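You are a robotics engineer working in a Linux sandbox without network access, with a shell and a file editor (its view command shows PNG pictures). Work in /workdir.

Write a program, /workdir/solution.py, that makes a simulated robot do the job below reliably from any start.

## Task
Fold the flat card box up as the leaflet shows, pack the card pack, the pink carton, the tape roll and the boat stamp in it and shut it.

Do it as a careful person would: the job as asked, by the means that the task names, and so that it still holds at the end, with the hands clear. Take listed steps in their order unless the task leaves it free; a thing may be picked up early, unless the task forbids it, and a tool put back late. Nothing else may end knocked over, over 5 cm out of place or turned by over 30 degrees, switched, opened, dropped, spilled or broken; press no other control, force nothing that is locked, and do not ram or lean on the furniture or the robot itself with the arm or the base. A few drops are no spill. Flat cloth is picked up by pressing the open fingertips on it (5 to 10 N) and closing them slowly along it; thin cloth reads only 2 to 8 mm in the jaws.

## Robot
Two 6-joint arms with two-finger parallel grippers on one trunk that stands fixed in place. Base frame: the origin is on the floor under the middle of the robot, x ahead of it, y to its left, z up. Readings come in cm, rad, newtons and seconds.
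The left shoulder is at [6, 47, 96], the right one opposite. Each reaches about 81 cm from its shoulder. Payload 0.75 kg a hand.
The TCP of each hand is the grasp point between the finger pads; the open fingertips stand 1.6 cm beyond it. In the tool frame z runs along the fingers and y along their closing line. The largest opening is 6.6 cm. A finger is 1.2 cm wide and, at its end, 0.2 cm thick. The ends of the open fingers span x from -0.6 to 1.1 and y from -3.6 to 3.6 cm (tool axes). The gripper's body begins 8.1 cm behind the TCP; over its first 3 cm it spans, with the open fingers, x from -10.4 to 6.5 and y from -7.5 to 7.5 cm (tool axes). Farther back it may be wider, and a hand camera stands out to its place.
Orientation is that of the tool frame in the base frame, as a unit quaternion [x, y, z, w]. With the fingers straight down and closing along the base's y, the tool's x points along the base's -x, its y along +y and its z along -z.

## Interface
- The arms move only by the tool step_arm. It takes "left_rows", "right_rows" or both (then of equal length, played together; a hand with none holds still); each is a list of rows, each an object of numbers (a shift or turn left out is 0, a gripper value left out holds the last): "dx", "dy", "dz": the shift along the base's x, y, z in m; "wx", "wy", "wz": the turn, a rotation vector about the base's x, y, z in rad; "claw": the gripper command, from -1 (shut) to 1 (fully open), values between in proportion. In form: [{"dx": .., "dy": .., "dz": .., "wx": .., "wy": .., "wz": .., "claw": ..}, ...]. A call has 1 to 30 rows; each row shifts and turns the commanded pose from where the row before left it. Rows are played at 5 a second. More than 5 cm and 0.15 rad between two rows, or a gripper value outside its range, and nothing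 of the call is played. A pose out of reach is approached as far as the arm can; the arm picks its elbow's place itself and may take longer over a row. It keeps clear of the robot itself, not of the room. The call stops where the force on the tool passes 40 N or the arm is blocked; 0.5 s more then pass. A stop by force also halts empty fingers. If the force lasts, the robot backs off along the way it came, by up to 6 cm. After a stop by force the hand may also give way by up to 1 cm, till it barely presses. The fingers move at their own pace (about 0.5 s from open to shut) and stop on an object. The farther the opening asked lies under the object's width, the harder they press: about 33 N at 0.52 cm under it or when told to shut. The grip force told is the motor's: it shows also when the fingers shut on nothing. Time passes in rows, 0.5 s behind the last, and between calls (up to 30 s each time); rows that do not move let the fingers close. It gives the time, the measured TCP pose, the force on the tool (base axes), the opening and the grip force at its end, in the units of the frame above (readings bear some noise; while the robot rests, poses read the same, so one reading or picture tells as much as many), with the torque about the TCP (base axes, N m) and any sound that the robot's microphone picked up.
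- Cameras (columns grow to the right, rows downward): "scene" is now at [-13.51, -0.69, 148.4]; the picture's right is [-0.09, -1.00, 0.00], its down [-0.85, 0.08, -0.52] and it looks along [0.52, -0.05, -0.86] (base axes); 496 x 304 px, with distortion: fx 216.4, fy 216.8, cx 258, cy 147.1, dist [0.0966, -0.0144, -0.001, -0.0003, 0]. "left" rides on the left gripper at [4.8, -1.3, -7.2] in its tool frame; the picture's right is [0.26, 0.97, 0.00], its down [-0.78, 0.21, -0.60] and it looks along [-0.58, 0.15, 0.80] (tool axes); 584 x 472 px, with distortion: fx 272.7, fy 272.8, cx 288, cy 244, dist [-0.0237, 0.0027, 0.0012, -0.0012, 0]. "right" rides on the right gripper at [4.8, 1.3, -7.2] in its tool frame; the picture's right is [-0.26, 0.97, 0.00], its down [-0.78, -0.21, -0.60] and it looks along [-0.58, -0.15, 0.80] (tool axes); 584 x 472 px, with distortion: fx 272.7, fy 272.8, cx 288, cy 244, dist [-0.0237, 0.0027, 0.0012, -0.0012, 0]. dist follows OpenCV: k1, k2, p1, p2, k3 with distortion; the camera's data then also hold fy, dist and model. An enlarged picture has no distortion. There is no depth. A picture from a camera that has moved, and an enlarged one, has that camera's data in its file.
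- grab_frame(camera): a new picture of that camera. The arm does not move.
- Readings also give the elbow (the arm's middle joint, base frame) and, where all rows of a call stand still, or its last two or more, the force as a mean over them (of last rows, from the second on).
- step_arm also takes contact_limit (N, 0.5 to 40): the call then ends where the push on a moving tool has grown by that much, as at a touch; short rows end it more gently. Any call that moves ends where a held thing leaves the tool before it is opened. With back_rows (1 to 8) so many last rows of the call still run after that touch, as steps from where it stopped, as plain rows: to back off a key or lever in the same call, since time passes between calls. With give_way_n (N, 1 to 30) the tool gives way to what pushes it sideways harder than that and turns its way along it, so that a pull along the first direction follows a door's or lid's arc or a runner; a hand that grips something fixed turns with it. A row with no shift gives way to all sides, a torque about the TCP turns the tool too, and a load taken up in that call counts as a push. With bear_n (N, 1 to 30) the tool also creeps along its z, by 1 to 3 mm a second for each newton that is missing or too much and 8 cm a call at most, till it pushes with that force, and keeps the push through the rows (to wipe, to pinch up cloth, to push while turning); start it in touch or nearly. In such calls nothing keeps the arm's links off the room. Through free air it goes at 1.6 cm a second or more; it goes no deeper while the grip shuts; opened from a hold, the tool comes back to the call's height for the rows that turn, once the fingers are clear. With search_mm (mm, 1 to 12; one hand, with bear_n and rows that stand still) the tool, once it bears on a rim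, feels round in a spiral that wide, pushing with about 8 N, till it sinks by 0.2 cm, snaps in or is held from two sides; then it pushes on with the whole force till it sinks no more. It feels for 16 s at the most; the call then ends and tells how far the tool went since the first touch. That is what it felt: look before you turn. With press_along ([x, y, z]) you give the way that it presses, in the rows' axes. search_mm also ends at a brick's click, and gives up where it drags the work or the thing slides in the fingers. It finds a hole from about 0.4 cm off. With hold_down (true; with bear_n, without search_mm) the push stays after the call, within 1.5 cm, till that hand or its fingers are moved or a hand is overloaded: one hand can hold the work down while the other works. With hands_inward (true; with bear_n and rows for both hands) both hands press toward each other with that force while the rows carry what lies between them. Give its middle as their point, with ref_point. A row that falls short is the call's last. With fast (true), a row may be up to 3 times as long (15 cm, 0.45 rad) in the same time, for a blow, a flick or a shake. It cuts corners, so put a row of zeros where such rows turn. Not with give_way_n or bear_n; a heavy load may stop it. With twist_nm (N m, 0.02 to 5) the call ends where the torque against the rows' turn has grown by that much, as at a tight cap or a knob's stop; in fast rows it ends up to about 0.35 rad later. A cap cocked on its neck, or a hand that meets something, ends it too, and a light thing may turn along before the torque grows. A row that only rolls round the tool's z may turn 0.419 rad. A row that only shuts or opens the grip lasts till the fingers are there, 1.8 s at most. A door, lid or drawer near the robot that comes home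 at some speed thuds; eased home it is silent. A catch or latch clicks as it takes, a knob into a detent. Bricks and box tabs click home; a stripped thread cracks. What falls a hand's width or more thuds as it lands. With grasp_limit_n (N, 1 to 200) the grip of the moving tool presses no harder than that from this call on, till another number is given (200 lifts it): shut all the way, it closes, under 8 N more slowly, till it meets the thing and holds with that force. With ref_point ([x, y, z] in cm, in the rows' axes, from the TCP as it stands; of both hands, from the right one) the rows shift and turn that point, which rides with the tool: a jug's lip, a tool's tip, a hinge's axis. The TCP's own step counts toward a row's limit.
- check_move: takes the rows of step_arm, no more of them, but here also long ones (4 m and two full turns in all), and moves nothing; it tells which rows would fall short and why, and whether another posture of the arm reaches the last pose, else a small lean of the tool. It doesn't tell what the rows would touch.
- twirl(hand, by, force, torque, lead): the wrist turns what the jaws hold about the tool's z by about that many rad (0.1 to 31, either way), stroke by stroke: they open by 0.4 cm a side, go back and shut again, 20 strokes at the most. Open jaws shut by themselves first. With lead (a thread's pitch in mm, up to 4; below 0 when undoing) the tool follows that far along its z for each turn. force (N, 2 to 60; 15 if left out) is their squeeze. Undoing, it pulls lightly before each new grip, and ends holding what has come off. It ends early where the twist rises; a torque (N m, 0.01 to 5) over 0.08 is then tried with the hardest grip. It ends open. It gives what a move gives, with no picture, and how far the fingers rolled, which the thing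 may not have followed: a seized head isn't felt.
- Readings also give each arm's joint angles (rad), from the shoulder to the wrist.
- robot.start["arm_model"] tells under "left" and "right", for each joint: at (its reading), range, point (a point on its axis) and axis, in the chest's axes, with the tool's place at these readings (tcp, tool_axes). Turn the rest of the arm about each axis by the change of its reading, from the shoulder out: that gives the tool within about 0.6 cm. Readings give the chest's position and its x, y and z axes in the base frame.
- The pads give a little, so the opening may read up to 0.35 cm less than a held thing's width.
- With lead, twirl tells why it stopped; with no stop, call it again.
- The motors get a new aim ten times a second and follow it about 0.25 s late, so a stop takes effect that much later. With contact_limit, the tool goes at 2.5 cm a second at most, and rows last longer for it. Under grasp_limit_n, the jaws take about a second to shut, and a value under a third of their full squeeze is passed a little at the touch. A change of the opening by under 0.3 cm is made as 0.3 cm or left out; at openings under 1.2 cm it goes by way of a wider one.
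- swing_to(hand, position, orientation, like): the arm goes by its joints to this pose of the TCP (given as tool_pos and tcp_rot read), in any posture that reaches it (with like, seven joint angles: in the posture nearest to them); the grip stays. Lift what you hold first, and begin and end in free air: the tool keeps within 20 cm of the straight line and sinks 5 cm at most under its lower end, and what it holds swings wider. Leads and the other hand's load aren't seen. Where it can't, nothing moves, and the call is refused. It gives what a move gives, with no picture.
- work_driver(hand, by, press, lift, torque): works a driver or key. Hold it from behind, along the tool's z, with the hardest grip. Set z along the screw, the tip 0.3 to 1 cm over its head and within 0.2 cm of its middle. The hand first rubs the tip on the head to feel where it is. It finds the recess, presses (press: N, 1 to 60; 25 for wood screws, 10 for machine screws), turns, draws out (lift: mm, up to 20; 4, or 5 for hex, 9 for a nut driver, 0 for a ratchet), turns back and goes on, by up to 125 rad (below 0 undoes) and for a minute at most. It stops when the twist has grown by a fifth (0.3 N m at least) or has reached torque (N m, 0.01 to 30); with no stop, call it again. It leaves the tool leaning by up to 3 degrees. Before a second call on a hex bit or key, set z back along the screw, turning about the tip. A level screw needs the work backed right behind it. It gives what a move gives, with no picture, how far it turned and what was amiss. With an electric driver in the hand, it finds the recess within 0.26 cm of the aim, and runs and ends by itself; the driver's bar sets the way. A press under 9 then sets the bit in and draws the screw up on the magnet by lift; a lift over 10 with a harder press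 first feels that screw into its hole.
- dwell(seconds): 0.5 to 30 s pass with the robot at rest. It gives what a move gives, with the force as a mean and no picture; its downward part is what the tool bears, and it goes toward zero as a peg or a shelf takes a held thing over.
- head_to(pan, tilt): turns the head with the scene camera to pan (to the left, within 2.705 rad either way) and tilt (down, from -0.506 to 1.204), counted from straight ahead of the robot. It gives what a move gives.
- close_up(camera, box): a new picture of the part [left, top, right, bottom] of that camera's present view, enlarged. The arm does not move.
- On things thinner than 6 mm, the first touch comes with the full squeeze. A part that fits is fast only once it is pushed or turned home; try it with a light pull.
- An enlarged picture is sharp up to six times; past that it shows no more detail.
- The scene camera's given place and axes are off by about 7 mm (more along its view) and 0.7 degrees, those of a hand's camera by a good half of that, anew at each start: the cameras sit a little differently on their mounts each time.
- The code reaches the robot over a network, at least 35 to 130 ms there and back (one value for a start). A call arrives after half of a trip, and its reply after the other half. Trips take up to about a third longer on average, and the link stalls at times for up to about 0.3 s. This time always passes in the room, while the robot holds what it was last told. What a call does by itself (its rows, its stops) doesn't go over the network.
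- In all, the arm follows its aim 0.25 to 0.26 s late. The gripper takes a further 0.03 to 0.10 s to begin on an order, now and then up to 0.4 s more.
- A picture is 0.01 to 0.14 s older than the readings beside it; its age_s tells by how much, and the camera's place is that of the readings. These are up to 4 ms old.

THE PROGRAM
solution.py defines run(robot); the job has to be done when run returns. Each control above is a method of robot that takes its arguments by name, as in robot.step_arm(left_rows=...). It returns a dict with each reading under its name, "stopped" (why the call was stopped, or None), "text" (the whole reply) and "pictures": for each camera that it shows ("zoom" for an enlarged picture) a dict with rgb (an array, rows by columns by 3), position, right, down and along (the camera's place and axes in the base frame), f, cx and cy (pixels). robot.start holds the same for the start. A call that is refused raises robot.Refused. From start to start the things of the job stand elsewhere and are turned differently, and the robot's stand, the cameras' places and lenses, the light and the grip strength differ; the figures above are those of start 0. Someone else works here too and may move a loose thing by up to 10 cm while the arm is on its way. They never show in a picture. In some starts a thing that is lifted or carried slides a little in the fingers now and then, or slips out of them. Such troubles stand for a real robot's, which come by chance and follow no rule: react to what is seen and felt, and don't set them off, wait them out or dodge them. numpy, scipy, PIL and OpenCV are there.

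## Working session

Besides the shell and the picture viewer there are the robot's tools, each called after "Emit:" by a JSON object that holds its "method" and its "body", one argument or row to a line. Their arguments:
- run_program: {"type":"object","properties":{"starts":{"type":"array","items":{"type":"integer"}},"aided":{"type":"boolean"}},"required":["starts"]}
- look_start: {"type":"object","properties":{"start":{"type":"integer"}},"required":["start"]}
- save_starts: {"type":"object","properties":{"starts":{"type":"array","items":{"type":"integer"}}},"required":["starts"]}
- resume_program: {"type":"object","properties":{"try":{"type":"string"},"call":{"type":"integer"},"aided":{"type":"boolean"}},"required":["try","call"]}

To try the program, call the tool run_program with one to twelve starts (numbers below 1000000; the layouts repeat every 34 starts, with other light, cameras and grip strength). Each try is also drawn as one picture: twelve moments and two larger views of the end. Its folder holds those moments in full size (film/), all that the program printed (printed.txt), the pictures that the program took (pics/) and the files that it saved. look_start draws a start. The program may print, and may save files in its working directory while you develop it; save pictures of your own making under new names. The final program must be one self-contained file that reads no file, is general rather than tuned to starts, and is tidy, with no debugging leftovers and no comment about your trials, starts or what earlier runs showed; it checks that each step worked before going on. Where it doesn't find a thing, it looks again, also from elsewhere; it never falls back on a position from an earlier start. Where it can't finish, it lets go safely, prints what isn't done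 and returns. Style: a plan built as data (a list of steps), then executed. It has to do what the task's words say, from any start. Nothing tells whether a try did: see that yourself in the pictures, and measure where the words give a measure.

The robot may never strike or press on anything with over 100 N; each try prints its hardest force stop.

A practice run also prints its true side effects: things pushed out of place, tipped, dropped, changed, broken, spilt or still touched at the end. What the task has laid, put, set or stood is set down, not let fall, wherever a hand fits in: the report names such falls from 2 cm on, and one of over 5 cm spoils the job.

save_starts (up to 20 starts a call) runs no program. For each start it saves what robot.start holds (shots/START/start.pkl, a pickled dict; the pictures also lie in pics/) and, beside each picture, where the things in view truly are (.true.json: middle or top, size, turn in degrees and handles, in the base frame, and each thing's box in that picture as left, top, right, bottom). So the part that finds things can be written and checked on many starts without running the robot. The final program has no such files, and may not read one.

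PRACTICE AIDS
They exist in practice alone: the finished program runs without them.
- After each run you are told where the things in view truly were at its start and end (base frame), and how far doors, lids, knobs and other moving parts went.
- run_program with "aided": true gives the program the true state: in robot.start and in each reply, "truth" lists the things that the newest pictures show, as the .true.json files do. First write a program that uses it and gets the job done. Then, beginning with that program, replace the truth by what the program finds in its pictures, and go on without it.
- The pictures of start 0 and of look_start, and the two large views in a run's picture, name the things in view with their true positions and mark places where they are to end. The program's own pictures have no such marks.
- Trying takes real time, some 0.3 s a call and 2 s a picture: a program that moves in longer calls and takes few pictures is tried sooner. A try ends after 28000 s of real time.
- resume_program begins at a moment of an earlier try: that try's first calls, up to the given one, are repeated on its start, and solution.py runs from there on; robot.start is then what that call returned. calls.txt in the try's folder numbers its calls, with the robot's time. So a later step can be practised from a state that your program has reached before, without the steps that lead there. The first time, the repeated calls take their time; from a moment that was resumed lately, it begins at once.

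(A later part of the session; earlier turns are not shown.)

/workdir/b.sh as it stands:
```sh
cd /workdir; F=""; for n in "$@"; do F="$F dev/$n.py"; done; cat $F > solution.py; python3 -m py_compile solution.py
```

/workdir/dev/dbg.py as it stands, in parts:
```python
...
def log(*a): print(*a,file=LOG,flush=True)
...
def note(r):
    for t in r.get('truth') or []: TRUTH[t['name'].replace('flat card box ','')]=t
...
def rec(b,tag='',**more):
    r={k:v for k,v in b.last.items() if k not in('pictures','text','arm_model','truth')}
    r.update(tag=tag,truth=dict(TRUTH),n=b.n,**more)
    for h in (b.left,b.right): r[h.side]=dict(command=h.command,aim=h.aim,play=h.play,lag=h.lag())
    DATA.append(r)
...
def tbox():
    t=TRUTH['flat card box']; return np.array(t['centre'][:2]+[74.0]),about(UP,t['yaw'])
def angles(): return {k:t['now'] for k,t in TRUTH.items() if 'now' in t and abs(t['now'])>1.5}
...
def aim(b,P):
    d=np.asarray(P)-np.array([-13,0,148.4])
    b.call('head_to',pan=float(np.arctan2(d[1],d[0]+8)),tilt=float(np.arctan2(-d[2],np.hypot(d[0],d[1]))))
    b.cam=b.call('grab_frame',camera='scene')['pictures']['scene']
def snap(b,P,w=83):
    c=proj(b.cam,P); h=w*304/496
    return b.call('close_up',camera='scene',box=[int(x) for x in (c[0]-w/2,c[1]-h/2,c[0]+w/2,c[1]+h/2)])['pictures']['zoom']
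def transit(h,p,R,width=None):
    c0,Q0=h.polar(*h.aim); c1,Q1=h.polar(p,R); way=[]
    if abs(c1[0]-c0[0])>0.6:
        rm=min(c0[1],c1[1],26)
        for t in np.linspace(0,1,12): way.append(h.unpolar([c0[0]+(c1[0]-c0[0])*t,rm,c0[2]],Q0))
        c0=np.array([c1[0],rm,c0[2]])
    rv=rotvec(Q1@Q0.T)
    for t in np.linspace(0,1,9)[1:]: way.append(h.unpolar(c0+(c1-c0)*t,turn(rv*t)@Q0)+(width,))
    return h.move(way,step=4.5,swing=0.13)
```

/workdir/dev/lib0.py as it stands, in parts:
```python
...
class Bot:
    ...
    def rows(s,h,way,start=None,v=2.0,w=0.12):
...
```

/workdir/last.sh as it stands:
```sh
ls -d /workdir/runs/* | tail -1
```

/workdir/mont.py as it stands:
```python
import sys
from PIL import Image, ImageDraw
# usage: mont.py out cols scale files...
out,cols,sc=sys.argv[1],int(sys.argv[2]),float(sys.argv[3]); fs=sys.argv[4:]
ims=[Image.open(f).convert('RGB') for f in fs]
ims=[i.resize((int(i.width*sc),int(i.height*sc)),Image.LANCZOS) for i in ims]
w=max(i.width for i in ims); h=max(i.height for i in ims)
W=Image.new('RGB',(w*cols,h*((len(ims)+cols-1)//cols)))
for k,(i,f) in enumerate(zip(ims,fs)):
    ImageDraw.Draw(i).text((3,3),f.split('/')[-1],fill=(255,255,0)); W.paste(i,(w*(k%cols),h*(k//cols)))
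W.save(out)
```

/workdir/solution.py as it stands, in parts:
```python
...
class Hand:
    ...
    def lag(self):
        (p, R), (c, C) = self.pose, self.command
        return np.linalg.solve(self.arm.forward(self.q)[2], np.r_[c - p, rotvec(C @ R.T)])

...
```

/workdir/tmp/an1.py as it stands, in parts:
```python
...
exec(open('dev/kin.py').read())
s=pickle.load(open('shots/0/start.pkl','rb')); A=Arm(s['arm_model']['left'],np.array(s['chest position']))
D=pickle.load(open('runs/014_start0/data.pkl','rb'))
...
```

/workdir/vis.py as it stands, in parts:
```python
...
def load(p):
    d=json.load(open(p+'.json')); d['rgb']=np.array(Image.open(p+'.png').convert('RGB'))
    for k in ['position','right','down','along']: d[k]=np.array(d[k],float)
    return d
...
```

Emit:
{"method": "run_program", "body": {
  "starts": [1,2,4],
  "aided": true
}}

```text
start 1: the program crashed; ended at 22 s after 15 calls; force stops 0; side effects: none; picture: runs/020_start1/film.png
truly, at the start (base frame, cm): flat card box middle [37.4, 11.7, 74.1], turned -44.0 degrees; card pack middle [59.2, -4.0, 75.7], turned -43.0 degrees; flat card box inside top [37.5, 11.8, 74.3], turned -44.0 degrees; pink carton middle [65.4, -10.5, 75.7], turned -54.0 degrees; tape roll middle [52.0, -10.2, 75.7], turned 133.0 degrees; boat stamp middle [57.8, -16.4, 75.7], turned -37.0 degrees; flat card box right front ear middle [38.8, -2.3, 74.1], turned to -0.0 degrees (shut 90.0, open 0.0); flat card box left front ear middle [23.4, 12.8, 74.1], turned to -0.0 degrees (shut 90.0, open 0.0); flat card box front wall middle [31.3, 5.4, 74.1], turned to -0.0 degrees (shut 90.0, open 0.0); flat card box wall top middle [29.5, 3.6, 74.1], turned to -0.0 degrees (shut 90.0, open 0.0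); flat card box inner wall middle [27.8, 1.9, 74.1], turned to 0.0 degrees (shut 90.0, open 0.0); flat card box left side middle [29.7, 19.3, 74.1], turned to 0.0 degrees (shut 90.0, open 0.0); flat card box left back ear middle [35.8, 25.5, 74.1], turned to 0.0 degrees (shut 90.0, open 0.0); flat card box right side middle [45.2, 4.2, 74.1], turned to 0.0 degrees (shut 90.0, open 0.0); flat card box back wall middle [43.6, 18.0, 74.1], turned to -0.0 degrees (shut 90.0, open 0.0); goods board middle [58.0, -10.0, 74.4], turned -47.0 degrees
truly, at the end (base frame, cm): flat card box middle [37.4, 11.7, 74.1], turned -44.0 degrees; card pack middle [59.2, -4.0, 75.7], turned -43.0 degrees; flat card box inside top [37.5, 11.8, 74.3], turned -44.0 degrees; pink carton middle [65.4, -10.5, 75.7], turned -54.0 degrees; tape roll middle [52.0, -10.2, 75.7], turned 133.0 degrees; boat stamp middle [57.8, -16.4, 75.7], turned -37.0 degrees; flat card box left side middle [29.7, 19.3, 74.1], turned to 0.0 degrees (shut 90.0, open 0.0); flat card box left back ear middle [35.8, 25.5, 74.1], turned to 0.0 degrees (shut 90.0, open 0.0); flat card box left front ear middle [23.4, 12.8, 74.1], turned to -0.0 degrees (shut 90.0, open 0.0); flat card box front wall middle [31.3, 5.4, 74.1], turned to -0.0 degrees (shut 90.0, open 0.0); flat card box back wall middle [43.6, 18.0, 74.1], turned to -0.0 degrees (shut 90.0, open 0.0); flat card box wall top middle [29.5, 3.6, 74.1], turned to -0.0 degrees (shut 90.0, open 0.0); flat card box inner wall middle [27.8, 1.9, 74.1], turned to 0.0 degrees (shut 90.0, open 0.0); flat card box left lid wing middle [42.5, 31.0, 74.1], turned to 0.0 degrees (shut 90.0, open 0.0); flat card box lid middle [49.4, 24.0, 74.1], turned to -0.0 degrees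 (shut 90.0, open 0.0); flat card box right side middle [45.2, 4.2, 74.1], turned to 0.0 degrees (shut 90.0, open 0.0)
truly, parts that move: flat card box right front ear turns from 90 (shut) to 0 (open) degrees: -0 at the start, -0 to -0 on the way, -0 at the end; flat card box left front ear turns from 90 (shut) to 0 (open) degrees: -0 at the start, -0 to -0 on the way, -0 at the end; flat card box front wall turns from 90 (shut) to 0 (open) degrees: -0 at the start, -0 to -0 on the way, -0 at the end; flat card box wall top turns from 90 (shut) to 0 (open) degrees: -0 at the start, -0 to -0 on the way, -0 at the end; flat card box inner wall turns from 90 (shut) to 0 (open) degrees: 0 at the start, 0 to 0 on the way, 0 at the end; flat card box left side turns from 90 (shut) to 0 (open) degrees: 0 at the start, 0 to 0 on the way, 0 at the end; flat card box left back ear turns from 90 (shut) to 0 (open) degrees: 0 at the start, 0 to 0 on the way, 0 at the end; flat card box right side turns from 90 (shut) to 0 (open) degrees: 0 at the start, 0 to 0 on the way, 0 at the end
Traceback (most recent call last):
  File "solution.py", line 223, in run
    L.move([P(u,v,z,Q@R0)]); shot(L,'left')
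    ~~~~~~^^^^^^^^^^^^^^^^^
  File "solution.py", line 137, in move
    rows, state = self.rows(way, step, swing)
                  ~~~~~~~~~^^^^^^^^^^^^^^^^^^
  File "solution.py", line 123, in rows
    raise Unreachable(f"{self.side} hand: {np.round(a)} is out of reach")
<run_path>.Unreachable: left hand: [30. 19. 78.] is out of reach

start 2: the program ran to its end; ended at 65 s after 38 calls; force stops 0; side effects: none; picture: runs/020_start2/film.png
truly, at the start (base frame, cm): flat card box middle [36.9, 12.2, 74.1], turned -53.0 degrees; card pack middle [60.3, -2.9, 75.7], turned -55.0 degrees; flat card box inside top [37.1, 12.3, 74.3], turned -53.0 degrees; pink carton middle [65.0, -10.6, 75.7], turned -66.0 degrees; tape roll middle [51.9, -7.4, 75.7], turned 121.0 degrees; boat stamp middle [56.3, -14.7, 75.7], turned -49.0 degrees; flat card box front wall middle [29.9, 6.9, 74.1], turned to -0.0 degrees (shut 90.0, open 0.0); flat card box wall top middle [27.9, 5.4, 74.1], turned to -0.0 degrees (shut 90.0, open 0.0); flat card box right front ear middle [36.3, -1.8, 74.1], turned to -0.0 degrees (shut 90.0, open 0.0); flat card box inner wall middle [26.0, 3.9, 74.1], turned to 0.0 degrees (shut 90.0, open 0.0); flat card box right side middle [43.5, 3.6, 74.1], turned to 0.0 degrees (shut 90.0, open 0.0); flat card box left side middle [30.3, 20.8, 74.1], turned to 0.0 degrees (shut 90.0, open 0.0); flat card box left front ear middle [23.2, 15.3, 74.1], turned to -0.0 degrees (shut 90.0, open 0.0); flat card box back wall middle [43.9, 17.6, 74.1], turned to -0.0 degrees (shut 90.0, open 0.0); flat card box right back ear middle [50.4, 9.0, 74.1], turned to 0.0 degrees (shut 90.0, open 0.0); goods board middle [57.8, -8.5, 74.4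], turned -59.0 degrees
truly, at the end (base frame, cm): flat card box middle [34.5, 14.0, 74.2], turned -49.0 degrees; card pack middle [60.3, -2.9, 75.7], turned -55.0 degrees; flat card box inside top [34.6, 14.1, 74.3], turned -49.0 degrees; pink carton middle [65.0, -10.6, 75.7], turned -66.0 degrees; tape roll middle [51.9, -7.4, 75.7], turned 121.0 degrees; boat stamp middle [56.3, -14.7, 75.7], turned -49.0 degrees; goods board middle [57.8, -8.5, 74.4], turned -59.0 degrees; flat card box right front ear middle [34.8, -0.1, 74.2], turned to 0.3 degrees (shut 90.0, open 0.0); flat card box right side middle [41.6, 5.9, 74.2], turned to 0.2 degrees (shut 90.0, open 0.0); flat card box right back ear middle [48.2, 11.7, 74.2], turned to 0.1 degrees (shut 90.0, open 0.0); flat card box right lid wing middle [54.0, 18.1, 74.2], turned to 0.1 degrees (shut 90.0, open 0.0); flat card box front wall middle [27.8, 8.1, 74.2], turned to 0.3 degrees (shut 90.0, open 0.0); flat card box wall top middle [26.0, 6.5, 74.2], turned to 0.0 degrees (shut 90.0, open 0.0); flat card box inner wall middle [24.1, 4.9, 74.2], turned to -0.0 degrees (shut 90.0, open 0.0); striped hand towel middle [29.0, 66.1, 75.7], its own corners [[32.5, 55.5, 74.3], [21.1, 64.1, 74.1], [29.4, 71.5, 79.1], [36.8, 68.2, 74.1]], 36% lying open; flat card box back wall middle [41.1, 19.8, 74.2], turned to -0.0 degrees (shut 90.0, open 0.0)
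truly, parts that move: flat card box front wall turns from 90 (shut) to 0 (open) degrees: -0 at the start, -0 to 0.3 on the way, 0.3 at the end; flat card box wall top turns from 90 (shut) to 0 (open) degrees: -0 at the start, -0 to -0 on the way, 0 at the end; flat card box right front ear turns from 90 (shut) to 0 (open) degrees: -0 at the start, -0 to 0.3 on the way, 0.3 at the end; flat card box inner wall turns from 90 (shut) to 0 (open) degrees: 0 at the start, 0 to 0 on the way, -0 at the end; flat card box right side turns from 90 (shut) to 0 (open) degrees: 0 at the start, 0 to 0.2 on the way, 0.2 at the end; flat card box left side turns from 90 (shut) to 0 (open) degrees: 0 at the start, 0 to 0.3 on the way, 0.3 at the end; flat card box left front ear turns from 90 (shut) to 0 (open) degrees: -0 at the start, -0 to 0.4 on the way, 0.4 at the end; flat card box back wall turns from 90 (shut) to 0 (open) degrees: -0 at the start, -0 to -0 on the way, -0 at the end

start 4: the program crashed; ended at 24 s after 16 calls; force stops 0; side effects: none; picture: runs/020_start4/film.png
truly, at the start (base frame, cm): flat card box middle [37.5, 10.2, 74.1], turned -24.0 degrees; card pack middle [61.4, -4.0, 75.7], turned -66.0 degrees; flat card box inside top [37.5, 10.3, 74.3], turned -24.0 degrees; pink carton middle [64.5, -12.5, 75.7], turned -77.0 degrees; tape roll middle [52.3, -6.8, 75.7], turned 110.0 degrees; boat stamp middle [55.2, -14.8, 75.7], turned -60.0 degrees; flat card box left side middle [27.6, 14.6, 74.1], turned to 0.0 degrees (shut 90.0, open 0.0); flat card box front wall middle [33.8, 2.1, 74.1], turned to -0.0 degrees (shut 90.0, open 0.0); flat card box back wall middle [41.1, 18.2, 74.1], turned to -0.0 degrees (shut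 90.0, open 0.0); flat card box left front ear middle [23.9, 6.4, 74.1], turned to -0.0 degrees (shut 90.0, open 0.0); flat card box left back ear middle [31.3, 22.6, 74.1], turned to 0.0 degrees (shut 90.0, open 0.0); flat card box wall top middle [32.8, -0.1, 74.1], turned to -0.0 degrees (shut 90.0, open 0.0); flat card box inner wall middle [31.8, -2.4, 74.1], turned to 0.0 degrees (shut 90.0, open 0.0); flat card box right side middle [47.3, 5.7, 74.1], turned to 0.0 degrees (shut 90.0, open 0.0); flat card box right front ear middle [43.6, -2.5, 74.1], turned to -0.0 degrees (shut 90.0, open 0.0); flat card box right back ear middle [50.9, 13.7, 74.1], turned to 0.0 degrees (shut 90.0, open 0.0)
truly, at the end (base frame, cm): flat card box middle [37.5, 10.2, 74.1], turned -24.0 degrees; card pack middle [61.4, -4.0, 75.7], turned -66.0 degrees; flat card box inside top [37.5, 10.3, 74.3], turned -24.0 degrees; pink carton middle [64.5, -12.5, 75.7], turned -77.0 degrees; tape roll middle [52.3, -6.8, 75.7], turned 110.0 degrees; boat stamp middle [55.2, -14.8, 75.7], turned -60.0 degrees; flat card box left side middle [27.6, 14.6, 74.1], turned to 0.0 degrees (shut 90.0, open 0.0); flat card box left back ear middle [31.3, 22.6, 74.1], turned to 0.0 degrees (shut 90.0, open 0.0); flat card box left front ear middle [23.9, 6.4, 74.1], turned to -0.0 degrees (shut 90.0, open 0.0); flat card box back wall middle [41.1, 18.2, 74.1], turned to -0.0 degrees (shut 90.0, open 0.0); flat card box front wall middle [33.8, 2.1, 74.1], turned to -0.0 degrees (shut 90.0, open 0.0); flat card box wall top middle [32.8, -0.1, 74.1], turned to -0.0 degrees (shut 90.0, open 0.0); flat card box left lid wing middle [35.7, 30.1, 74.1], turned to 0.0 degrees (shut 90.0, open 0.0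); flat card box inner wall middle [31.8, -2.4, 74.1], turned to 0.0 degrees (shut 90.0, open 0.0); flat card box lid middle [44.5, 25.8, 74.1], turned to -0.0 degrees (shut 90.0, open 0.0); flat card box right side middle [47.3, 5.7, 74.1], turned to 0.0 degrees (shut 90.0, open 0.0)
truly, parts that move: flat card box left side turns from 90 (shut) to 0 (open) degrees: 0 at the start, 0 to 0 on the way, 0 at the end; flat card box front wall turns from 90 (shut) to 0 (open) degrees: -0 at the start, -0 to -0 on the way, -0 at the end; flat card box back wall turns from 90 (shut) to 0 (open) degrees: -0 at the start, -0 to -0 on the way, -0 at the end; flat card box left front ear turns from 90 (shut) to 0 (open) degrees: -0 at the start, -0 to -0 on the way, -0 at the end; flat card box left back ear turns from 90 (shut) to 0 (open) degrees: 0 at the start, 0 to 0 on the way, 0 at the end; flat card box wall top turns from 90 (shut) to 0 (open) degrees: -0 at the start, -0 to -0 on the way, -0 at the end; flat card box inner wall turns from 90 (shut) to 0 (open) degrees: 0 at the start, 0 to 0 on the way, 0 at the end; flat card box right side turns from 90 (shut) to 0 (open) degrees: 0 at the start, 0 to 0 on the way, 0 at the end
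Traceback (most recent call last):
  File "solution.py", line 223, in run
    L.move([P(u,v,z,Q@R0)]); shot(L,'left')
    ~~~~~~^^^^^^^^^^^^^^^^^
  File "solution.py", line 137, in move
    rows, state = self.rows(way, step, swing)
                  ~~~~~~~~~^^^^^^^^^^^^^^^^^^
  File "solution.py", line 123, in rows
    raise Unreachable(f"{self.side} hand: {np.round(a)} is out of reach")
<run_path>.Unreachable: left hand: [28. 14. 78.] is out of reach
```

```bash
cd /workdir; cat > tmp/an2.py <<'EOF'
import pickle,numpy as np,glob,sys
np.set_printoptions(precision=2,suppress=True,linewidth=200)
for r in sorted(glob.glob('runs/*'))[-3:]:
    print(r,open(r+'/log.txt').read())
    for d in pickle.load(open(r+'/data.pkl','rb')):
        if d['tag'] in('scene','park'): continue
        h='right' if d['tag'] in('right','goods') else 'left'
        print(d['tag'][:2],np.round(d[h]['play']).astype(int),np.degrees(d[h]['lag']),np.array(d[h+'_tool_pos'])-d[h]['aim'][0])
EOF
python3 tmp/an2.py
```

```text
runs/020_start1 Traceback (most recent call last):
  File "/workdir/tmp/an2.py", line 5, in <module>
    for d in pickle.load(open(r+'/data.pkl','rb')):
                         ~~~~^^^^^^^^^^^^^^^^^^^^
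FileNotFoundError: [Errno 2] No such file or directory: 'runs/020_start1/data.pkl'
```

```bash
cd /workdir; sed -i "s/\[-3:\]/[-2:-1]/; s/np.array(d\[h+'_tool_pos'\])-d\[h\]\['aim'\]\[0\])/np.array(d[h+'_tool_pos'])-d[h]['aim'][0],np.round(np.degrees(d[h+'_joint angles']))[[1,3,4,5,6]],d['truth']['flat card box']['centre'][:2])/" tmp/an2.py; python3 tmp/an2.py; python3 mont.py tmp/a.png 5 0.5 runs/020_start2/pics/0[1-9]*_{left,right}.png
```

```text
runs/020_start2 
sy [0 0 0 0 0 0] [-0.01 -0.36 -0.15 -0.07  0.02 -0.02] [ 0.    0.01 -0.02] [23. 65.  0. 93. 53.] [36.9, 12.2]
le [ 1  1 -1  1 -1  1] [-0.02  0.13 -1.32 -0.12  0.06  0.37] [-0.61  0.17 -0.94] [ 14. 111.   0.  57.  84.] [36.9, 12.2]
le [ 1  1  1  1 -1  1] [ 0.09  0.34 -0.27 -0.27 -0.35  0.43] [-0.75  0.39 -0.73] [ 25. 115.   1.  42.  84.] [36.9, 12.2]
le [-1  1  1  1  1 -1] [  -1.71   -0.37   12.4   204.72  -19.52 -205.55] [ 0.26 -0.17 -0.08] [ 16. 136.  39.   5.  43.] [36.9, 12.2]
le [ 1  1 -1 -1  1  1] [ -0.15 -12.84  20.58   1.21 -22.11   1.09] [ 0.41 -0.77  0.57] [ 63.  56.  -4. 117.  86.] [36.9, 12.2]
le [ 1  0 -1  1 -1 -1] [ -0.27 -38.55  76.19   1.4  -52.89   0.9 ] [ 0.56 -1.13  0.65] [68. 28. -1. 99. 86.] [37.0, 12.1]
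le [ 1 -1  1  1 -1 -1] [ -4.61  -7.47  11.25  11.45 -13.71  -8.44] [ 0.37 -0.93  0.46] [ 40.  81. -14.  66.  30.] [37.0, 12.1]
le [-1  1 -1  1  1 -1] [ -5.29   0.31   4.67  13.98  -1.89 -10.74] [ 0.74 -0.22  0.21] [45. 75. 20. 74. -7.] [37.0, 12.1]
le [ 1  1  1  1  1 -1] [ -4.25   6.18   7.72  23.25  23.   -28.05] [ 0.22 -1.    0.02] [ 18. 134. 127.  34. -62.] [37.0, 12.1]
ri [ 1  1 -1  1 -1 -1] [-0.   -0.25 -0.84 -0.08 -0.27 -0.15] [-0.6  -0.22 -1.54] [37. 82. -4. 32.  6.] [37.0, 12.1]
ri [-1  1 -1  1 -1 -1] [-0.21 -0.42 -0.61  0.46 -0.43 -0.3 ] [-0.02 -0.65 -1.64] [48. 76.  1. 27. -2.] [37.0, 12.1]
ri [ 1  1  1 -1 -1  1] [ 2.01  0.46  0.66 -1.73  0.29  1.58] [ 1.5  -0.76 -0.42] [49. 81. -5.  5. 96.] [35.6, 15.9]
ri [ 1 -1  1 -1 -1 -1] [ 0.11 -2.29  0.23 -0.35 -0.34  0.11] [-0.62 -0.35 -1.35] [ 44.  81.   1.  36. -94.] [34.5, 14.0]
go [-1  1 -1  1  1 -1] [ 0.06 -0.2  -1.12 -0.76  0.25  0.83] [-0.29 -0.72 -1.64] [35. 91. -1. 20.  1.] [34.5, 14.0]
```

View /workdir/tmp/a.png

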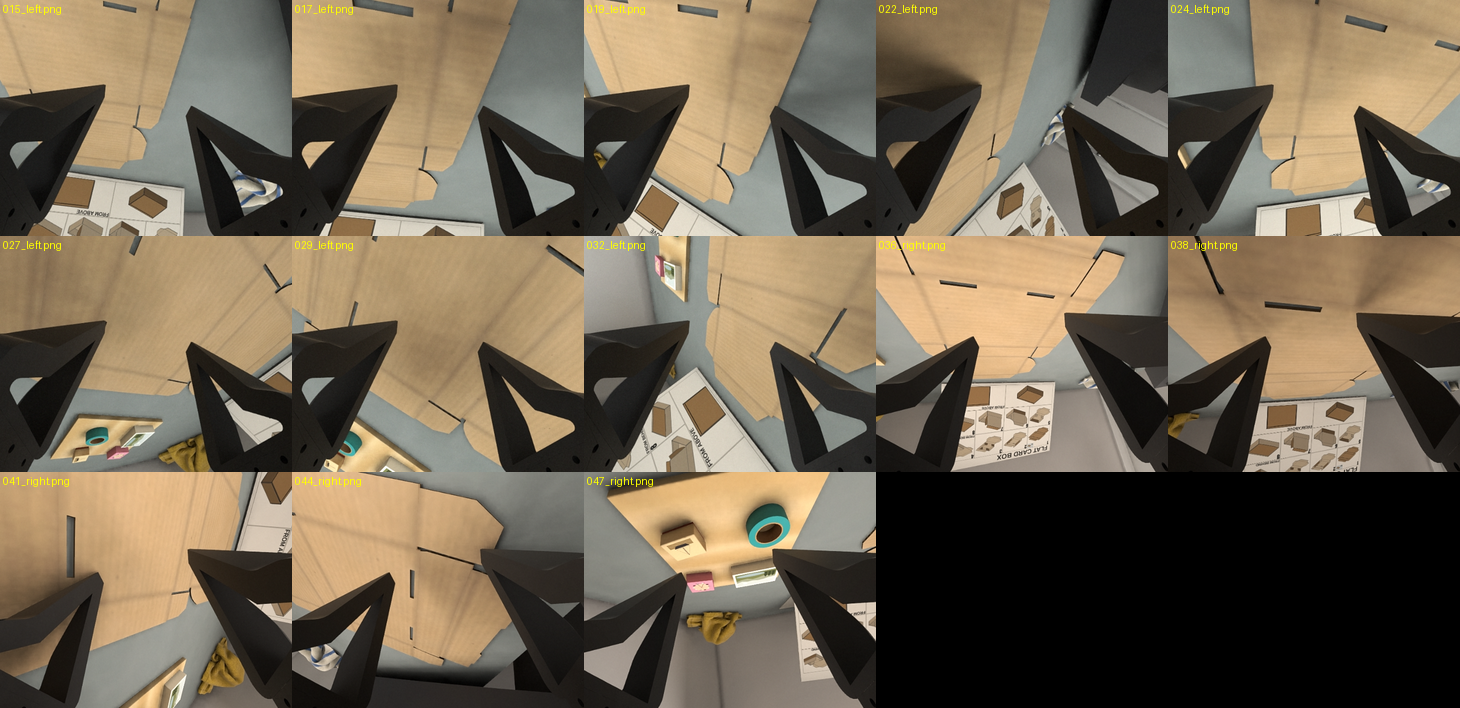

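```bash
cd /workdir; cat > dev/core.py <<'EOF'
import cv2
import numpy as np
from scipy.spatial.transform import Rotation

UP = np.array([0.0, 0.0, 1.0])
TABLE = 74.0                # height of the table top
DECK_X, DECK_Z = 17.0, 83.0  # front edge and top of the robot's own deck
TIP = 1.6                   # the fingertips stand this far beyond the TCP
OPEN = 6.6


class Trouble(Exception):
    """A step could not be done as planned."""


def unit(v):
    v = np.asarray(v, float)
    return v / np.linalg.norm(v)


def turn(vector):
    return cv2.Rodrigues(np.asarray(vector, float))[0]


def rotvec(R):
    return Rotation.from_matrix(R).as_rotvec()


def about(axis, degrees):
    return turn(unit(axis) * np.radians(degrees))


def cross(a, b):
    return np.array([a[1] * b[2] - a[2] * b[1], a[2] * b[0] - a[0] * b[2], a[0] * b[1] - a[1] * b[0]])


def frame(z, y):
    """Tool axes with the fingers along z and the closing line as near to y as may be."""
    z = unit(z)
    y = unit(np.asarray(y, float) - z * np.dot(y, z))
    return np.stack([cross(y, z), y, z], 1)


class Arm:
    """Closed-form kinematics, elbow up and wrist bent one way only.

    Joints: heading, upper arm's elevation, elbow bend, forearm roll, wrist bend, tool roll.
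    """
    LOW = np.array([-3.0, 0.165, 0.12, -3.0, 0.2, -3.0])
    HIGH = np.array([3.0, 2.9, 2.85, 3.0, 2.15, 3.0])

    def __init__(self, model, chest):
        points = np.array(model["point"], float)
        self.shoulder = points[1] + chest
        self.upper = np.linalg.norm(points[3] - points[1])
        self.fore = np.linalg.norm(points[5] - points[3])
        self.hand = np.linalg.norm(np.array(model["tcp"]) - points[5])

    @staticmethod
    def axes(heading, elevation):
        c, s, ce, se = np.cos(heading), np.sin(heading), np.cos(elevation), np.sin(elevation)
        return np.array([[ce * c, ce * s, se], [-s, c, 0], [-se * c, -se * s, ce]])

    def joints(self, p, R):
        z, a, b = R[:, 2], self.upper, self.fore
        w = p - z * self.hand - self.shoulder
        d, heading, slope = np.linalg.norm(w), np.arctan2(w[1], w[0]), np.arctan2(w[2], np.hypot(w[0], w[1]))
        up = np.arccos(np.clip((a * a + d * d - b * b) / (2 * a * d), -1, 1))
        down = np.arccos(np.clip((b * b + d * d - a * a) / (2 * b * d), -1, 1))
        f, s, n = self.axes(heading, slope - down)
        roll = np.arctan2(z @ s, -z @ n)
        pin = s * np.cos(roll) + n * np.sin(roll)
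        return np.array([heading, slope + up, up + down, roll, np.arccos(np.clip(z @ f, -1, 1)),
                         np.arctan2(cross(pin, R[:, 1]) @ z, pin @ R[:, 1])])

    def links(self, q):
        """Elbow, wrist, TCP and tool axes."""
        elbow = self.shoulder + self.upper * self.axes(q[0], q[1])[0]
        f, s, n = self.axes(q[0], q[1] - q[2])
        z = np.cos(q[4]) * f + np.sin(q[4]) * (s * np.sin(q[3]) - n * np.cos(q[3]))
        pin = s * np.cos(q[3]) + n * np.sin(q[3])
        y = pin * np.cos(q[5]) + cross(z, pin) * np.sin(q[5])
        wrist = elbow + self.fore * f
        return elbow, wrist, wrist + self.hand * z, np.stack([cross(y, z), y, z], 1)

    def pose(self, q):
        return self.links(q)[2:]

    def slack(self, q):
        return min((q - self.LOW).min(), (self.HIGH - q).min())

    def balls(self, q, width):
        """Spheres (x, y, z, radius) round the gripper and forearm; the first two are the fingertips."""
        elbow, wrist, p, R = self.links(q)
        half = width / 2
        tool = np.array([(0, s * (half + y), z, r) for y, z, r in
                         ((0.3, 0.8, 0.6), (0.7, -1.2, 1.0), (1.2, -3.6, 1.6), (1.1, -6.3, 1.8)) for s in (-1, 1)]
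                        + [(-0.3, y, -9.4, 2.3) for y in (-5.6, -2.8, 0, 2.8, 5.6)]
                        + [(-5, 0, -11, 2.2), (-8.3, 0, -10.6, 2.9), (5, 0, -8.3, 1.9), (0, 0, -13, 3), (0, 0, -17, 3)])
        tool[:, :3] = p + tool[:, :3] @ R.T
        return np.vstack([tool] + [np.r_[wrist + (elbow - wrist) * t, 3.5] for t in np.linspace(0, 1, 6)])


def between(way, step, swing):
    """Poses along straight legs through the waypoints (position, axes, opening)."""
    for (p, R, w), (goal, G, w1) in zip(way, way[1:]):
        shift, spin = goal - p, rotvec(G @ R.T)
        n = int(max(1, np.ceil(np.linalg.norm(shift) / step), np.ceil(np.linalg.norm(spin) / swing)))
        for t in np.arange(1, n + 1) / n:
            yield p + shift * t, turn(spin * t) @ R, w + (w1 - w) * t


class Hand:
    """One arm with its gripper. Commands lead the wanted pose by the joints' friction and sag."""
    BAND = np.radians([0.3, 1.0, 0.5, 0.2, 0.3, 0.4])

    def __init__(self, bot, side, model):
        self.bot, self.side = bot, side
        self.arm = Arm(model, np.array(bot.last["chest position"], float))
        self.sag = np.zeros(6)
        self.restart()

    def restart(self):
        self.command, self.aim, self.play = self.pose, (*self.pose, self.opening), np.zeros(6)

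    @property
    def pose(self):
        last = self.bot.last
        return np.array(last[self.side + "_tool_pos"], float), Rotation.from_quat(last[self.side + "_tcp_rot"]).as_matrix()

    @property
    def q(self):
        return self.arm.joints(*self.pose)

    @property
    def opening(self):
        return self.bot.last[self.side + "_gripper_width"]

    @property
    def grip(self):
        return self.bot.last[self.side + "_finger_force"]

    @property
    def force(self):
        return np.array(self.bot.last[self.side + "_force"], float)

    def play_rows(self, poses, free, **options):
        q, (c, C), play, rows = self.arm.joints(*self.aim[:2]), self.command, self.play, []
        for p, R, width in poses:
            goal = self.arm.joints(p, R)
            if self.arm.slack(goal) < -0.03 or np.abs(goal - q).max() > 1.0:
                raise Trouble(f"the {self.side} arm can't get to {np.round(p)}")
            play, q = np.clip(play + (goal - q) / 0.002, -1, 1), goal
            a, A = self.arm.pose(q + self.BAND * play + self.sag)
            d = np.r_[(a - c) / 100, rotvec(A @ C.T)]
            n = int(np.ceil(max(np.linalg.norm(d[:3]) / 0.049, np.linalg.norm(d[3:]) / 0.147, 1e-6)))
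            row = dict(zip(("dx", "dy", "dz", "wx", "wy", "wz"), map(float, d / n)))
            rows += [dict(row, claw=float(np.clip(2 * width / OPEN - 1, -1, 1)))] * n
            c, C = a, A
        for i in range(0, len(rows), 30):
            stopped = self.bot.call("step_arm", **{self.side + "_rows": rows[i:i + 30]}, **options)["stopped"]
            if stopped:
                self.restart()
                return stopped
        self.command, self.aim, self.play = (c, C), (p, R, width), play
        if free:
            self.sag = self.arm.joints(c, C) - self.q - self.BAND * play
            self.aim = (*self.pose, width)
        return None

    def move(self, way, step=3.0, swing=0.11, free=False, **options):
        """Straight legs through the waypoints; returns why it was stopped, if it was."""
        return self.play_rows(between([self.aim] + list(way), step, swing), free, **options)

    def sweep(self, goal):
        """Poses from the present aim to the goal with all joints moving evenly."""
        q0, q1 = self.arm.joints(*self.aim[:2]), self.arm.joints(*goal[:2])
        n = int(max(2, np.abs(q1 - q0) @ [1, 0.7, 0.7, 0.7, 0.7, 0.7] / 0.13, abs(q1[0] - q0[0]) / 0.07))
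        return [(*self.arm.pose(q0 + (q1 - q0) * t), goal[2]) for t in np.arange(1, n + 1) / n]


class Bot:
    def __init__(self, robot, models):
        self.robot, self.last = robot, robot.start
        self.left, self.right = (Hand(self, side, models[side]) for side in ("left", "right"))

    def call(self, name, **arguments):
        reply = getattr(self.robot, name)(**arguments)
        if "left_tool_pos" in reply:
            self.last = reply
        return reply
EOF
python3 - <<'EOF'
import pickle,json
m=pickle.load(open('shots/0/start.pkl','rb'))['arm_model']
m={k:{'point':v['point'],'tcp':v['tcp']} for k,v in m.items()}
s=open('dev/dbg.py').read()
s=s[:s.index('def transit')]
s=s.replace("r[h.side]=dict(command=h.command,aim=h.aim,play=h.play,lag=h.lag())","r[h.side]=dict(command=h.command,aim=h.aim,play=h.play,sag=h.sag)")
s+='MODEL='+json.dumps(m)+'''
def begin(robot):
    b=Bot(robot,MODEL); note(robot.start); b.n=0
    for h in (b.left,b.right): h.command=h.arm.pose(h.q+np.radians([0,0.9,-0.5,0,0,0])); h.sag=np.radians([0,0.9,-0.5,0,0,0])
    return b
def transit(h,goal):
    q0,q1=h.arm.joints(*h.aim[:2]),h.arm.joints(*goal[:2])
    if abs(q1[0]-q0[0])>0.6:
        for a in (q0[0],q1[0]): h.play_rows(h.sweep((*h.arm.pose(np.r_[a,1.75,2.15,0,1.2,(q0[5]+q1[5])/2]),goal[2])),False)
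    return h.play_rows(h.sweep(goal),True)
def tips(h,o,B):
    p,R=h.pose; return [B.T@(p+R@[0,s*h.opening/2,TIP]-o) for s in (1,-1)]
def rep(b,h,t):
    o,B=tbox(); T=TRUTH['flat card box']
    log(t,*tips(h,o,B),'w',h.opening,h.grip,np.round(B.T@h.force),angles(),T['centre'],T['yaw'],T['tilt'])
'''
open('dev/dbg.py','w').write(s)
EOF
cat > dev/e11.py <<'EOF'
def crease(sgn):
    o,B=tbox(); E=B[:,0]*sgn
    return o+E*8.65+B[:,1]*0.5,E,cross(E,UP),B[:,1]
def pinch(b,h,sgn,top=38,F=11):
    name=('left' if sgn<0 else 'right')+' side'; b.call('grab_frame',camera='scene')
    c,E,A,V=crease(sgn); th0=TRUTH[name]['now']
    R0=frame(-UP,E); R0=R0 if R0[:,0]@V<0 else frame(-UP,-E)
    def pose(d,z,roll,w,claw=None):
        Q=about(A,roll); R=Q@R0
        return (c-E*d+UP*z+Q@E*w/2-TIP*R[:,2],R,w if claw is None else claw)
    edge=4.33*np.cos(np.radians(th0)); d=6.6-0.9-edge; z=-0.4
    transit(h,pose(d,7,-2.5,6.6)); h.move([pose(d,1.5,-2.5,6.6)],free=True); rep(b,h,'above')
    h.move([pose(d,z,-2.5,6.6)],0.5); rep(b,h,'down'); w=d+edge; d+=0.3
    h.move([pose(d,z,-2.5,w,w-1)]*6,0.3,grasp_limit_n=F)
    for roll in (4,12,24,top):
        w=h.opening
        if roll>4 and h.grip<3: break
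        sh=0.06*min(roll+2.5,15); h.move([pose(d+sh,z,roll,w,w-1)],0.3,0.03); rep(b,h,'r%d'%roll)
    w=h.opening; d+=sh
    h.move([pose(d,1,roll,w,w+0.3),pose(d,1,roll,w+1),pose(d,7,roll,w+1)],grasp_limit_n=200,free=True); rep(b,h,'up')
    return TRUTH[name]['now']
def bend(b,h,sgn,goal,skew=25):
    name=('left' if sgn<0 else 'right')+' side'; b.call('grab_frame',camera='scene')
    c,E,A,V=crease(sgn); th0=TRUTH[name]['now']
    R0=frame(-UP,E); R0=R0 if R0[:,0]@V<0 else frame(-UP,-E)
    R0=about(cross(UP,-V),skew)@R0
    def pose(th,s,w,off=0):
        Q=about(A,th-90); R=Q@R0
        return (c+UP*0.15+Q@UP*s+Q@E*off-TIP*R[:,2],R,w)
    e=max(th0,52); gap=4.33*np.sin(np.radians(e-th0))
    transit(h,pose(e,8,3+gap,gap/2))
    h.move([pose(e,5,3+gap,gap/2)],free=True); h.move([pose(e,1.6+gap/2,2+gap,gap/2)],1); rep(b,h,'at')
    h.move([pose(e,1.6,1)]+[pose(e+10,1.2,0)]*3,0.4); rep(b,h,'shut')
    for g0,g in zip([e+10]+goal,goal):
        h.move([pose(t,1.0,0) for t in np.linspace(g0,g,5)]); rep(b,h,'at %d'%g)
    b.call('grab_frame',camera='scene'); snap(b,c,120)
    back=0.62*(g-15)
    h.move([pose(g*.5+back*.5,1.4,2),pose(max(back,52),2.4,3.5),pose(max(back,52),8,3.5)],free=True); rep(b,h,'free')
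def run(robot):
    b=begin(robot); L=b.left; o,B=tbox(); aim(b,o)
    for k in range(4):
        if pinch(b,L,-1)>22: break
    bend(b,L,-1,[90]); bend(b,L,-1,[110,125]); bend(b,L,-1,[120,140])
EOF
./b.sh core dbg e11
```

```text
(no output)
```

Emit:
{"method": "run_program", "body": {
  "starts": [7],
  "aided": true
}}

```text
start 7: the program crashed; ended at 45 s after 36 calls; force stops 4, the hardest at 40 N; side effects: none; picture: runs/021_start7/film.png
truly, at the start (base frame, cm): flat card box middle [33.6, 13.1, 74.1], turned -50.0 degrees; card pack middle [57.0, -3.7, 75.7], turned -38.0 degrees; flat card box inside top [33.8, 13.2, 74.3], turned -50.0 degrees; pink carton middle [63.7, -9.8, 75.7], turned -49.0 degrees; tape roll middle [50.3, -10.4, 75.7], turned 138.0 degrees; boat stamp middle [56.5, -16.1, 75.7], turned -32.0 degrees; flat card box front wall middle [26.8, 7.5, 74.1], turned to -0.0 degrees (shut 90.0, open 0.0); flat card box back wall middle [40.5, 18.7, 74.1], turned to -0.0 degrees (shut 90.0, open 0.0); flat card box left side middle [26.8, 21.5, 74.1], turned to 0.0 degrees (shut 90.0, open 0.0); flat card box wall top middle [24.9, 5.9, 74.1], turned to -0.0 degrees (shut 90.0, open 0.0); flat card box right side middle [40.5, 4.8, 74.1], turned to 0.0 degrees (shut 90.0, open 0.0); flat card box right front ear middle [33.5, -1.0, 74.1], turned to -0.0 degrees (shut 90.0, open 0.0); flat card box inner wall middle [23.0, 4.4, 74.1], turned to 0.0 degrees (shut 90.0, open 0.0); flat card box left front ear middle [19.8, 15.7, 74.1], turned to -0.0 degrees (shut 90.0, open 0.0); flat card box left back ear middle [33.5, 27.0, 74.1], turned to 0.0 degrees (shut 90.0, open 0.0); flat card box right back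 ear middle [47.3, 10.4, 74.1], turned to 0.0 degrees (shut 90.0, open 0.0)
truly, at the end (base frame, cm): flat card box middle [36.7, 9.4, 74.2], turned -50.0 degrees; card pack middle [57.0, -3.7, 75.7], turned -38.0 degrees; flat card box inside top [36.8, 9.5, 74.3], turned -50.0 degrees; pink carton middle [63.7, -9.8, 75.7], turned -49.0 degrees; tape roll middle [50.3, -10.4, 75.7], turned 138.0 degrees; boat stamp middle [56.5, -16.1, 75.7], turned -32.0 degrees; flat card box left back ear middle [36.5, 23.3, 74.2], turned to 0.2 degrees (shut 90.0, open 0.0); flat card box left side middle [29.7, 17.7, 74.2], turned to 0.2 degrees (shut 90.0, open 0.0); flat card box left lid wing middle [43.8, 28.0, 74.2], turned to 0.0 degrees (shut 90.0, open 0.0); flat card box back wall middle [43.4, 15.0, 74.2], turned to -0.0 degrees (shut 90.0, open 0.0); flat card box left front ear middle [22.8, 11.9, 74.2], turned to 0.0 degrees (shut 90.0, open 0.0); flat card box lid middle [49.8, 20.3, 74.2], turned to 0.0 degrees (shut 90.0, open 0.0); flat card box front wall middle [29.9, 3.7, 74.2], turned to 0.0 degrees (shut 90.0, open 0.0); flat card box wall top middle [27.9, 2.2, 74.2], turned to -0.0 degrees (shut 90.0, open 0.0); flat card box inner wall middle [26.1, 0.6, 74.2], turned to -0.0 degrees (shut 90.0, open 0.0); flat card box lid flap middle [55.9, 25.3, 74.1], turned to 0.0 degrees (shut 90.0, open 0.0)
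truly, parts that move: flat card box front wall turns from 90 (shut) to 0 (open) degrees: -0 at the start, -0 to -0 on the way, 0 at the end; flat card box back wall turns from 90 (shut) to 0 (open) degrees: -0 at the start, -0 to 0.1 on the way, -0 at the end; flat card box left side turns from 90 (shut) to 0 (open) degrees: 0 at the start, 0 to 0.2 on the way, 0.2 at the end; flat card box wall top turns from 90 (shut) to 0 (open) degrees: -0 at the start, -0 to -0 on the way, -0 at the end; flat card box right side turns from 90 (shut) to 0 (open) degrees: 0 at the start, 0 to 0.2 on the way, 0.2 at the end; flat card box right front ear turns from 90 (shut) to 0 (open) degrees: -0 at the start, -0 to -0 on the way, -0 at the end; flat card box inner wall turns from 90 (shut) to 0 (open) degrees: 0 at the start, 0 to 0 on the way, -0 at the end; flat card box left front ear turns from 90 (shut) to 0 (open) degrees: -0 at the start, -0 to -0 on the way, 0 at the end
Traceback (most recent call last):
  File "solution.py", line 280, in run
    bend(b,L,-1,[90]); bend(b,L,-1,[110,125]); bend(b,L,-1,[120,140])
    ~~~~^^^^^^^^^^^^^
  File "solution.py", line 272, in bend
    h.move([pose(t,1.0,0) for t in np.linspace(g0,g,5)]); rep(b,h,'at %d'%g)
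    ~~~~~~^^^^^^^^^^^^^^^^^^^^^^^^^^^^^^^^^^^^^^^^^^^^^^
  File "solution.py", line 173, in move
    return self.play_rows(between([self.aim] + list(way), step, swing), free, **options)
           ~~~~~~~~~~~~~~^^^^^^^^^^^^^^^^^^^^^^^^^^^^^^^^^^^^^^^^^^^^^^^^^^^^^^^^^^^^^^^
  File "solution.py", line 152, in play_rows
    raise Trouble(f"the {self.side} arm can't get to {np.round(p)}")
<run_path>.Trouble: the left arm can't get to [30. 17. 76.]
```

```bash
cd /workdir; R=$(./last.sh); cat $R/log.txt;  python3 mont.py tmp/a.png 3 0.9 $R/pics/*zoom.png
```

```text
above [-14.13   0.26   0.86] [-7.53  0.25  1.08] w 6.6 0.2 [ 1. -0.  3.] {} [33.6, 13.1, 74.1] -50.0 0
down [-14.25   0.25   0.02] [-7.66  0.24  0.34] w 6.6 0.0 [-16.  -0.  37.] {} [33.9, 12.7, 74.1] -51.0 0
STOP stopped in row 2 (left hand): the force on the tool passed its limit at 40 N (the readings are from after the 
r4 [-13.56   0.43   0.62] [-7.89  0.55  0.36] w 5.67 0.0 [-8. -1.  9.] {} [34.3, 12.3, 74.1] -51.0 0
up [-13.98   0.51   8.93] [-7.52  0.68  7.74] w 6.57 0.0 [ 1. -0. -5.] {} [34.3, 12.3, 74.1] -51.0 0
above [-14.28   0.43   0.72] [-7.71  0.4   0.96] w 6.57 0.0 [2. 1. 4.] {} [34.3, 12.3, 74.1] -51.0 0
down [-14.06   0.4    0.02] [-7.47  0.4   0.35] w 6.6 0.6 [-19.  -2.  33.] {} [34.6, 12.0, 74.1] -51.0 0
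STOP stopped in row 2 (left hand): the force on the tool passed its limit at 40 N (the readings are from after the 
r4 [-12.73   0.48   0.62] [-7.03  0.49  0.33] w 5.7 0.1 [-12.  -0.  20.] {} [35.0, 11.5, 74.1] -51.0 0
up [-13.22   0.42   8.61] [-6.77  0.44  7.37] w 6.57 0.1 [ 0. -1. -4.] {} [35.1, 11.4, 74.2] -51.0 0
above [-14.1    0.43   0.96] [-7.53  0.49  1.21] w 6.57 0.0 [ 1. -0.  4.] {} [35.1, 11.4, 74.2] -51.0 0
down [-14.15   0.52   0.03] [-7.56  0.46  0.36] w 6.6 1.2 [-18.   0.  31.] {} [35.4, 11.0, 74.1] -51.0 0
STOP stopped in row 5 (left hand): the force on the tool passed its limit at 40 N (the readings are from after the 
r4 [-12.36   0.46   0.57] [-7.66  0.47  0.33] w 4.71 0.0 [-11.  -1.  18.] {} [35.6, 10.7, 74.1] -51.0 0
up [-13.38   0.57   8.37] [-7.79  0.63  7.25] w 5.7 0.1 [ 0.  0. -6.] {} [35.9, 10.4, 74.2] -51.0 0
above [-14.14   0.54   1.05] [-7.55  0.6   1.28] w 6.6 0.1 [1. 0. 4.] {} [35.9, 10.4, 74.2] -51.0 0
down [-13.98   0.55   0.05] [-7.39  0.51  0.37] w 6.6 0.2 [-17.   1.  31.] {} [36.0, 10.2, 74.1] -51.0 0
STOP stopped in row 3 (left hand): the force on the tool passed its limit at 40 N (the readings are from after the 
r4 [-12.55   0.55   0.61] [-7.43  0.5   0.33] w 5.12 0.0 [-12.   1.  20.] {} [36.3, 9.8, 74.1] -51.0 0
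up [-13.58   0.38   8.38] [-7.63  0.23  7.16] w 6.08 0.0 [ 1. -0. -5.] {} [36.7, 9.4, 74.2] -50.0 0
at [-10.55   5.3    6.74] [-16.56   7.43   7.12] w 6.39 0.1 [ 5. -1. -3.] {} [36.7, 9.4, 74.2] -50.0 0
shut [-11.3    5.57   6.86] [-15.79   7.15   7.1 ] w 4.77 0.1 [ 7. -1. -2.] {} [36.7, 9.4, 74.2] -50.0 0Traceback (most recent call last):
  File "/workdir/mont.py", line 5, in <module>
    ims=[Image.open(f).convert('RGB') for f in fs]
         ~~~~~~~~~~^^^
    fp = builtins.open(filename, "rb")
FileNotFoundError: [Errno 2] No such file or directory: '/workdir/runs/021_start7/pics/*zoom.png'
```

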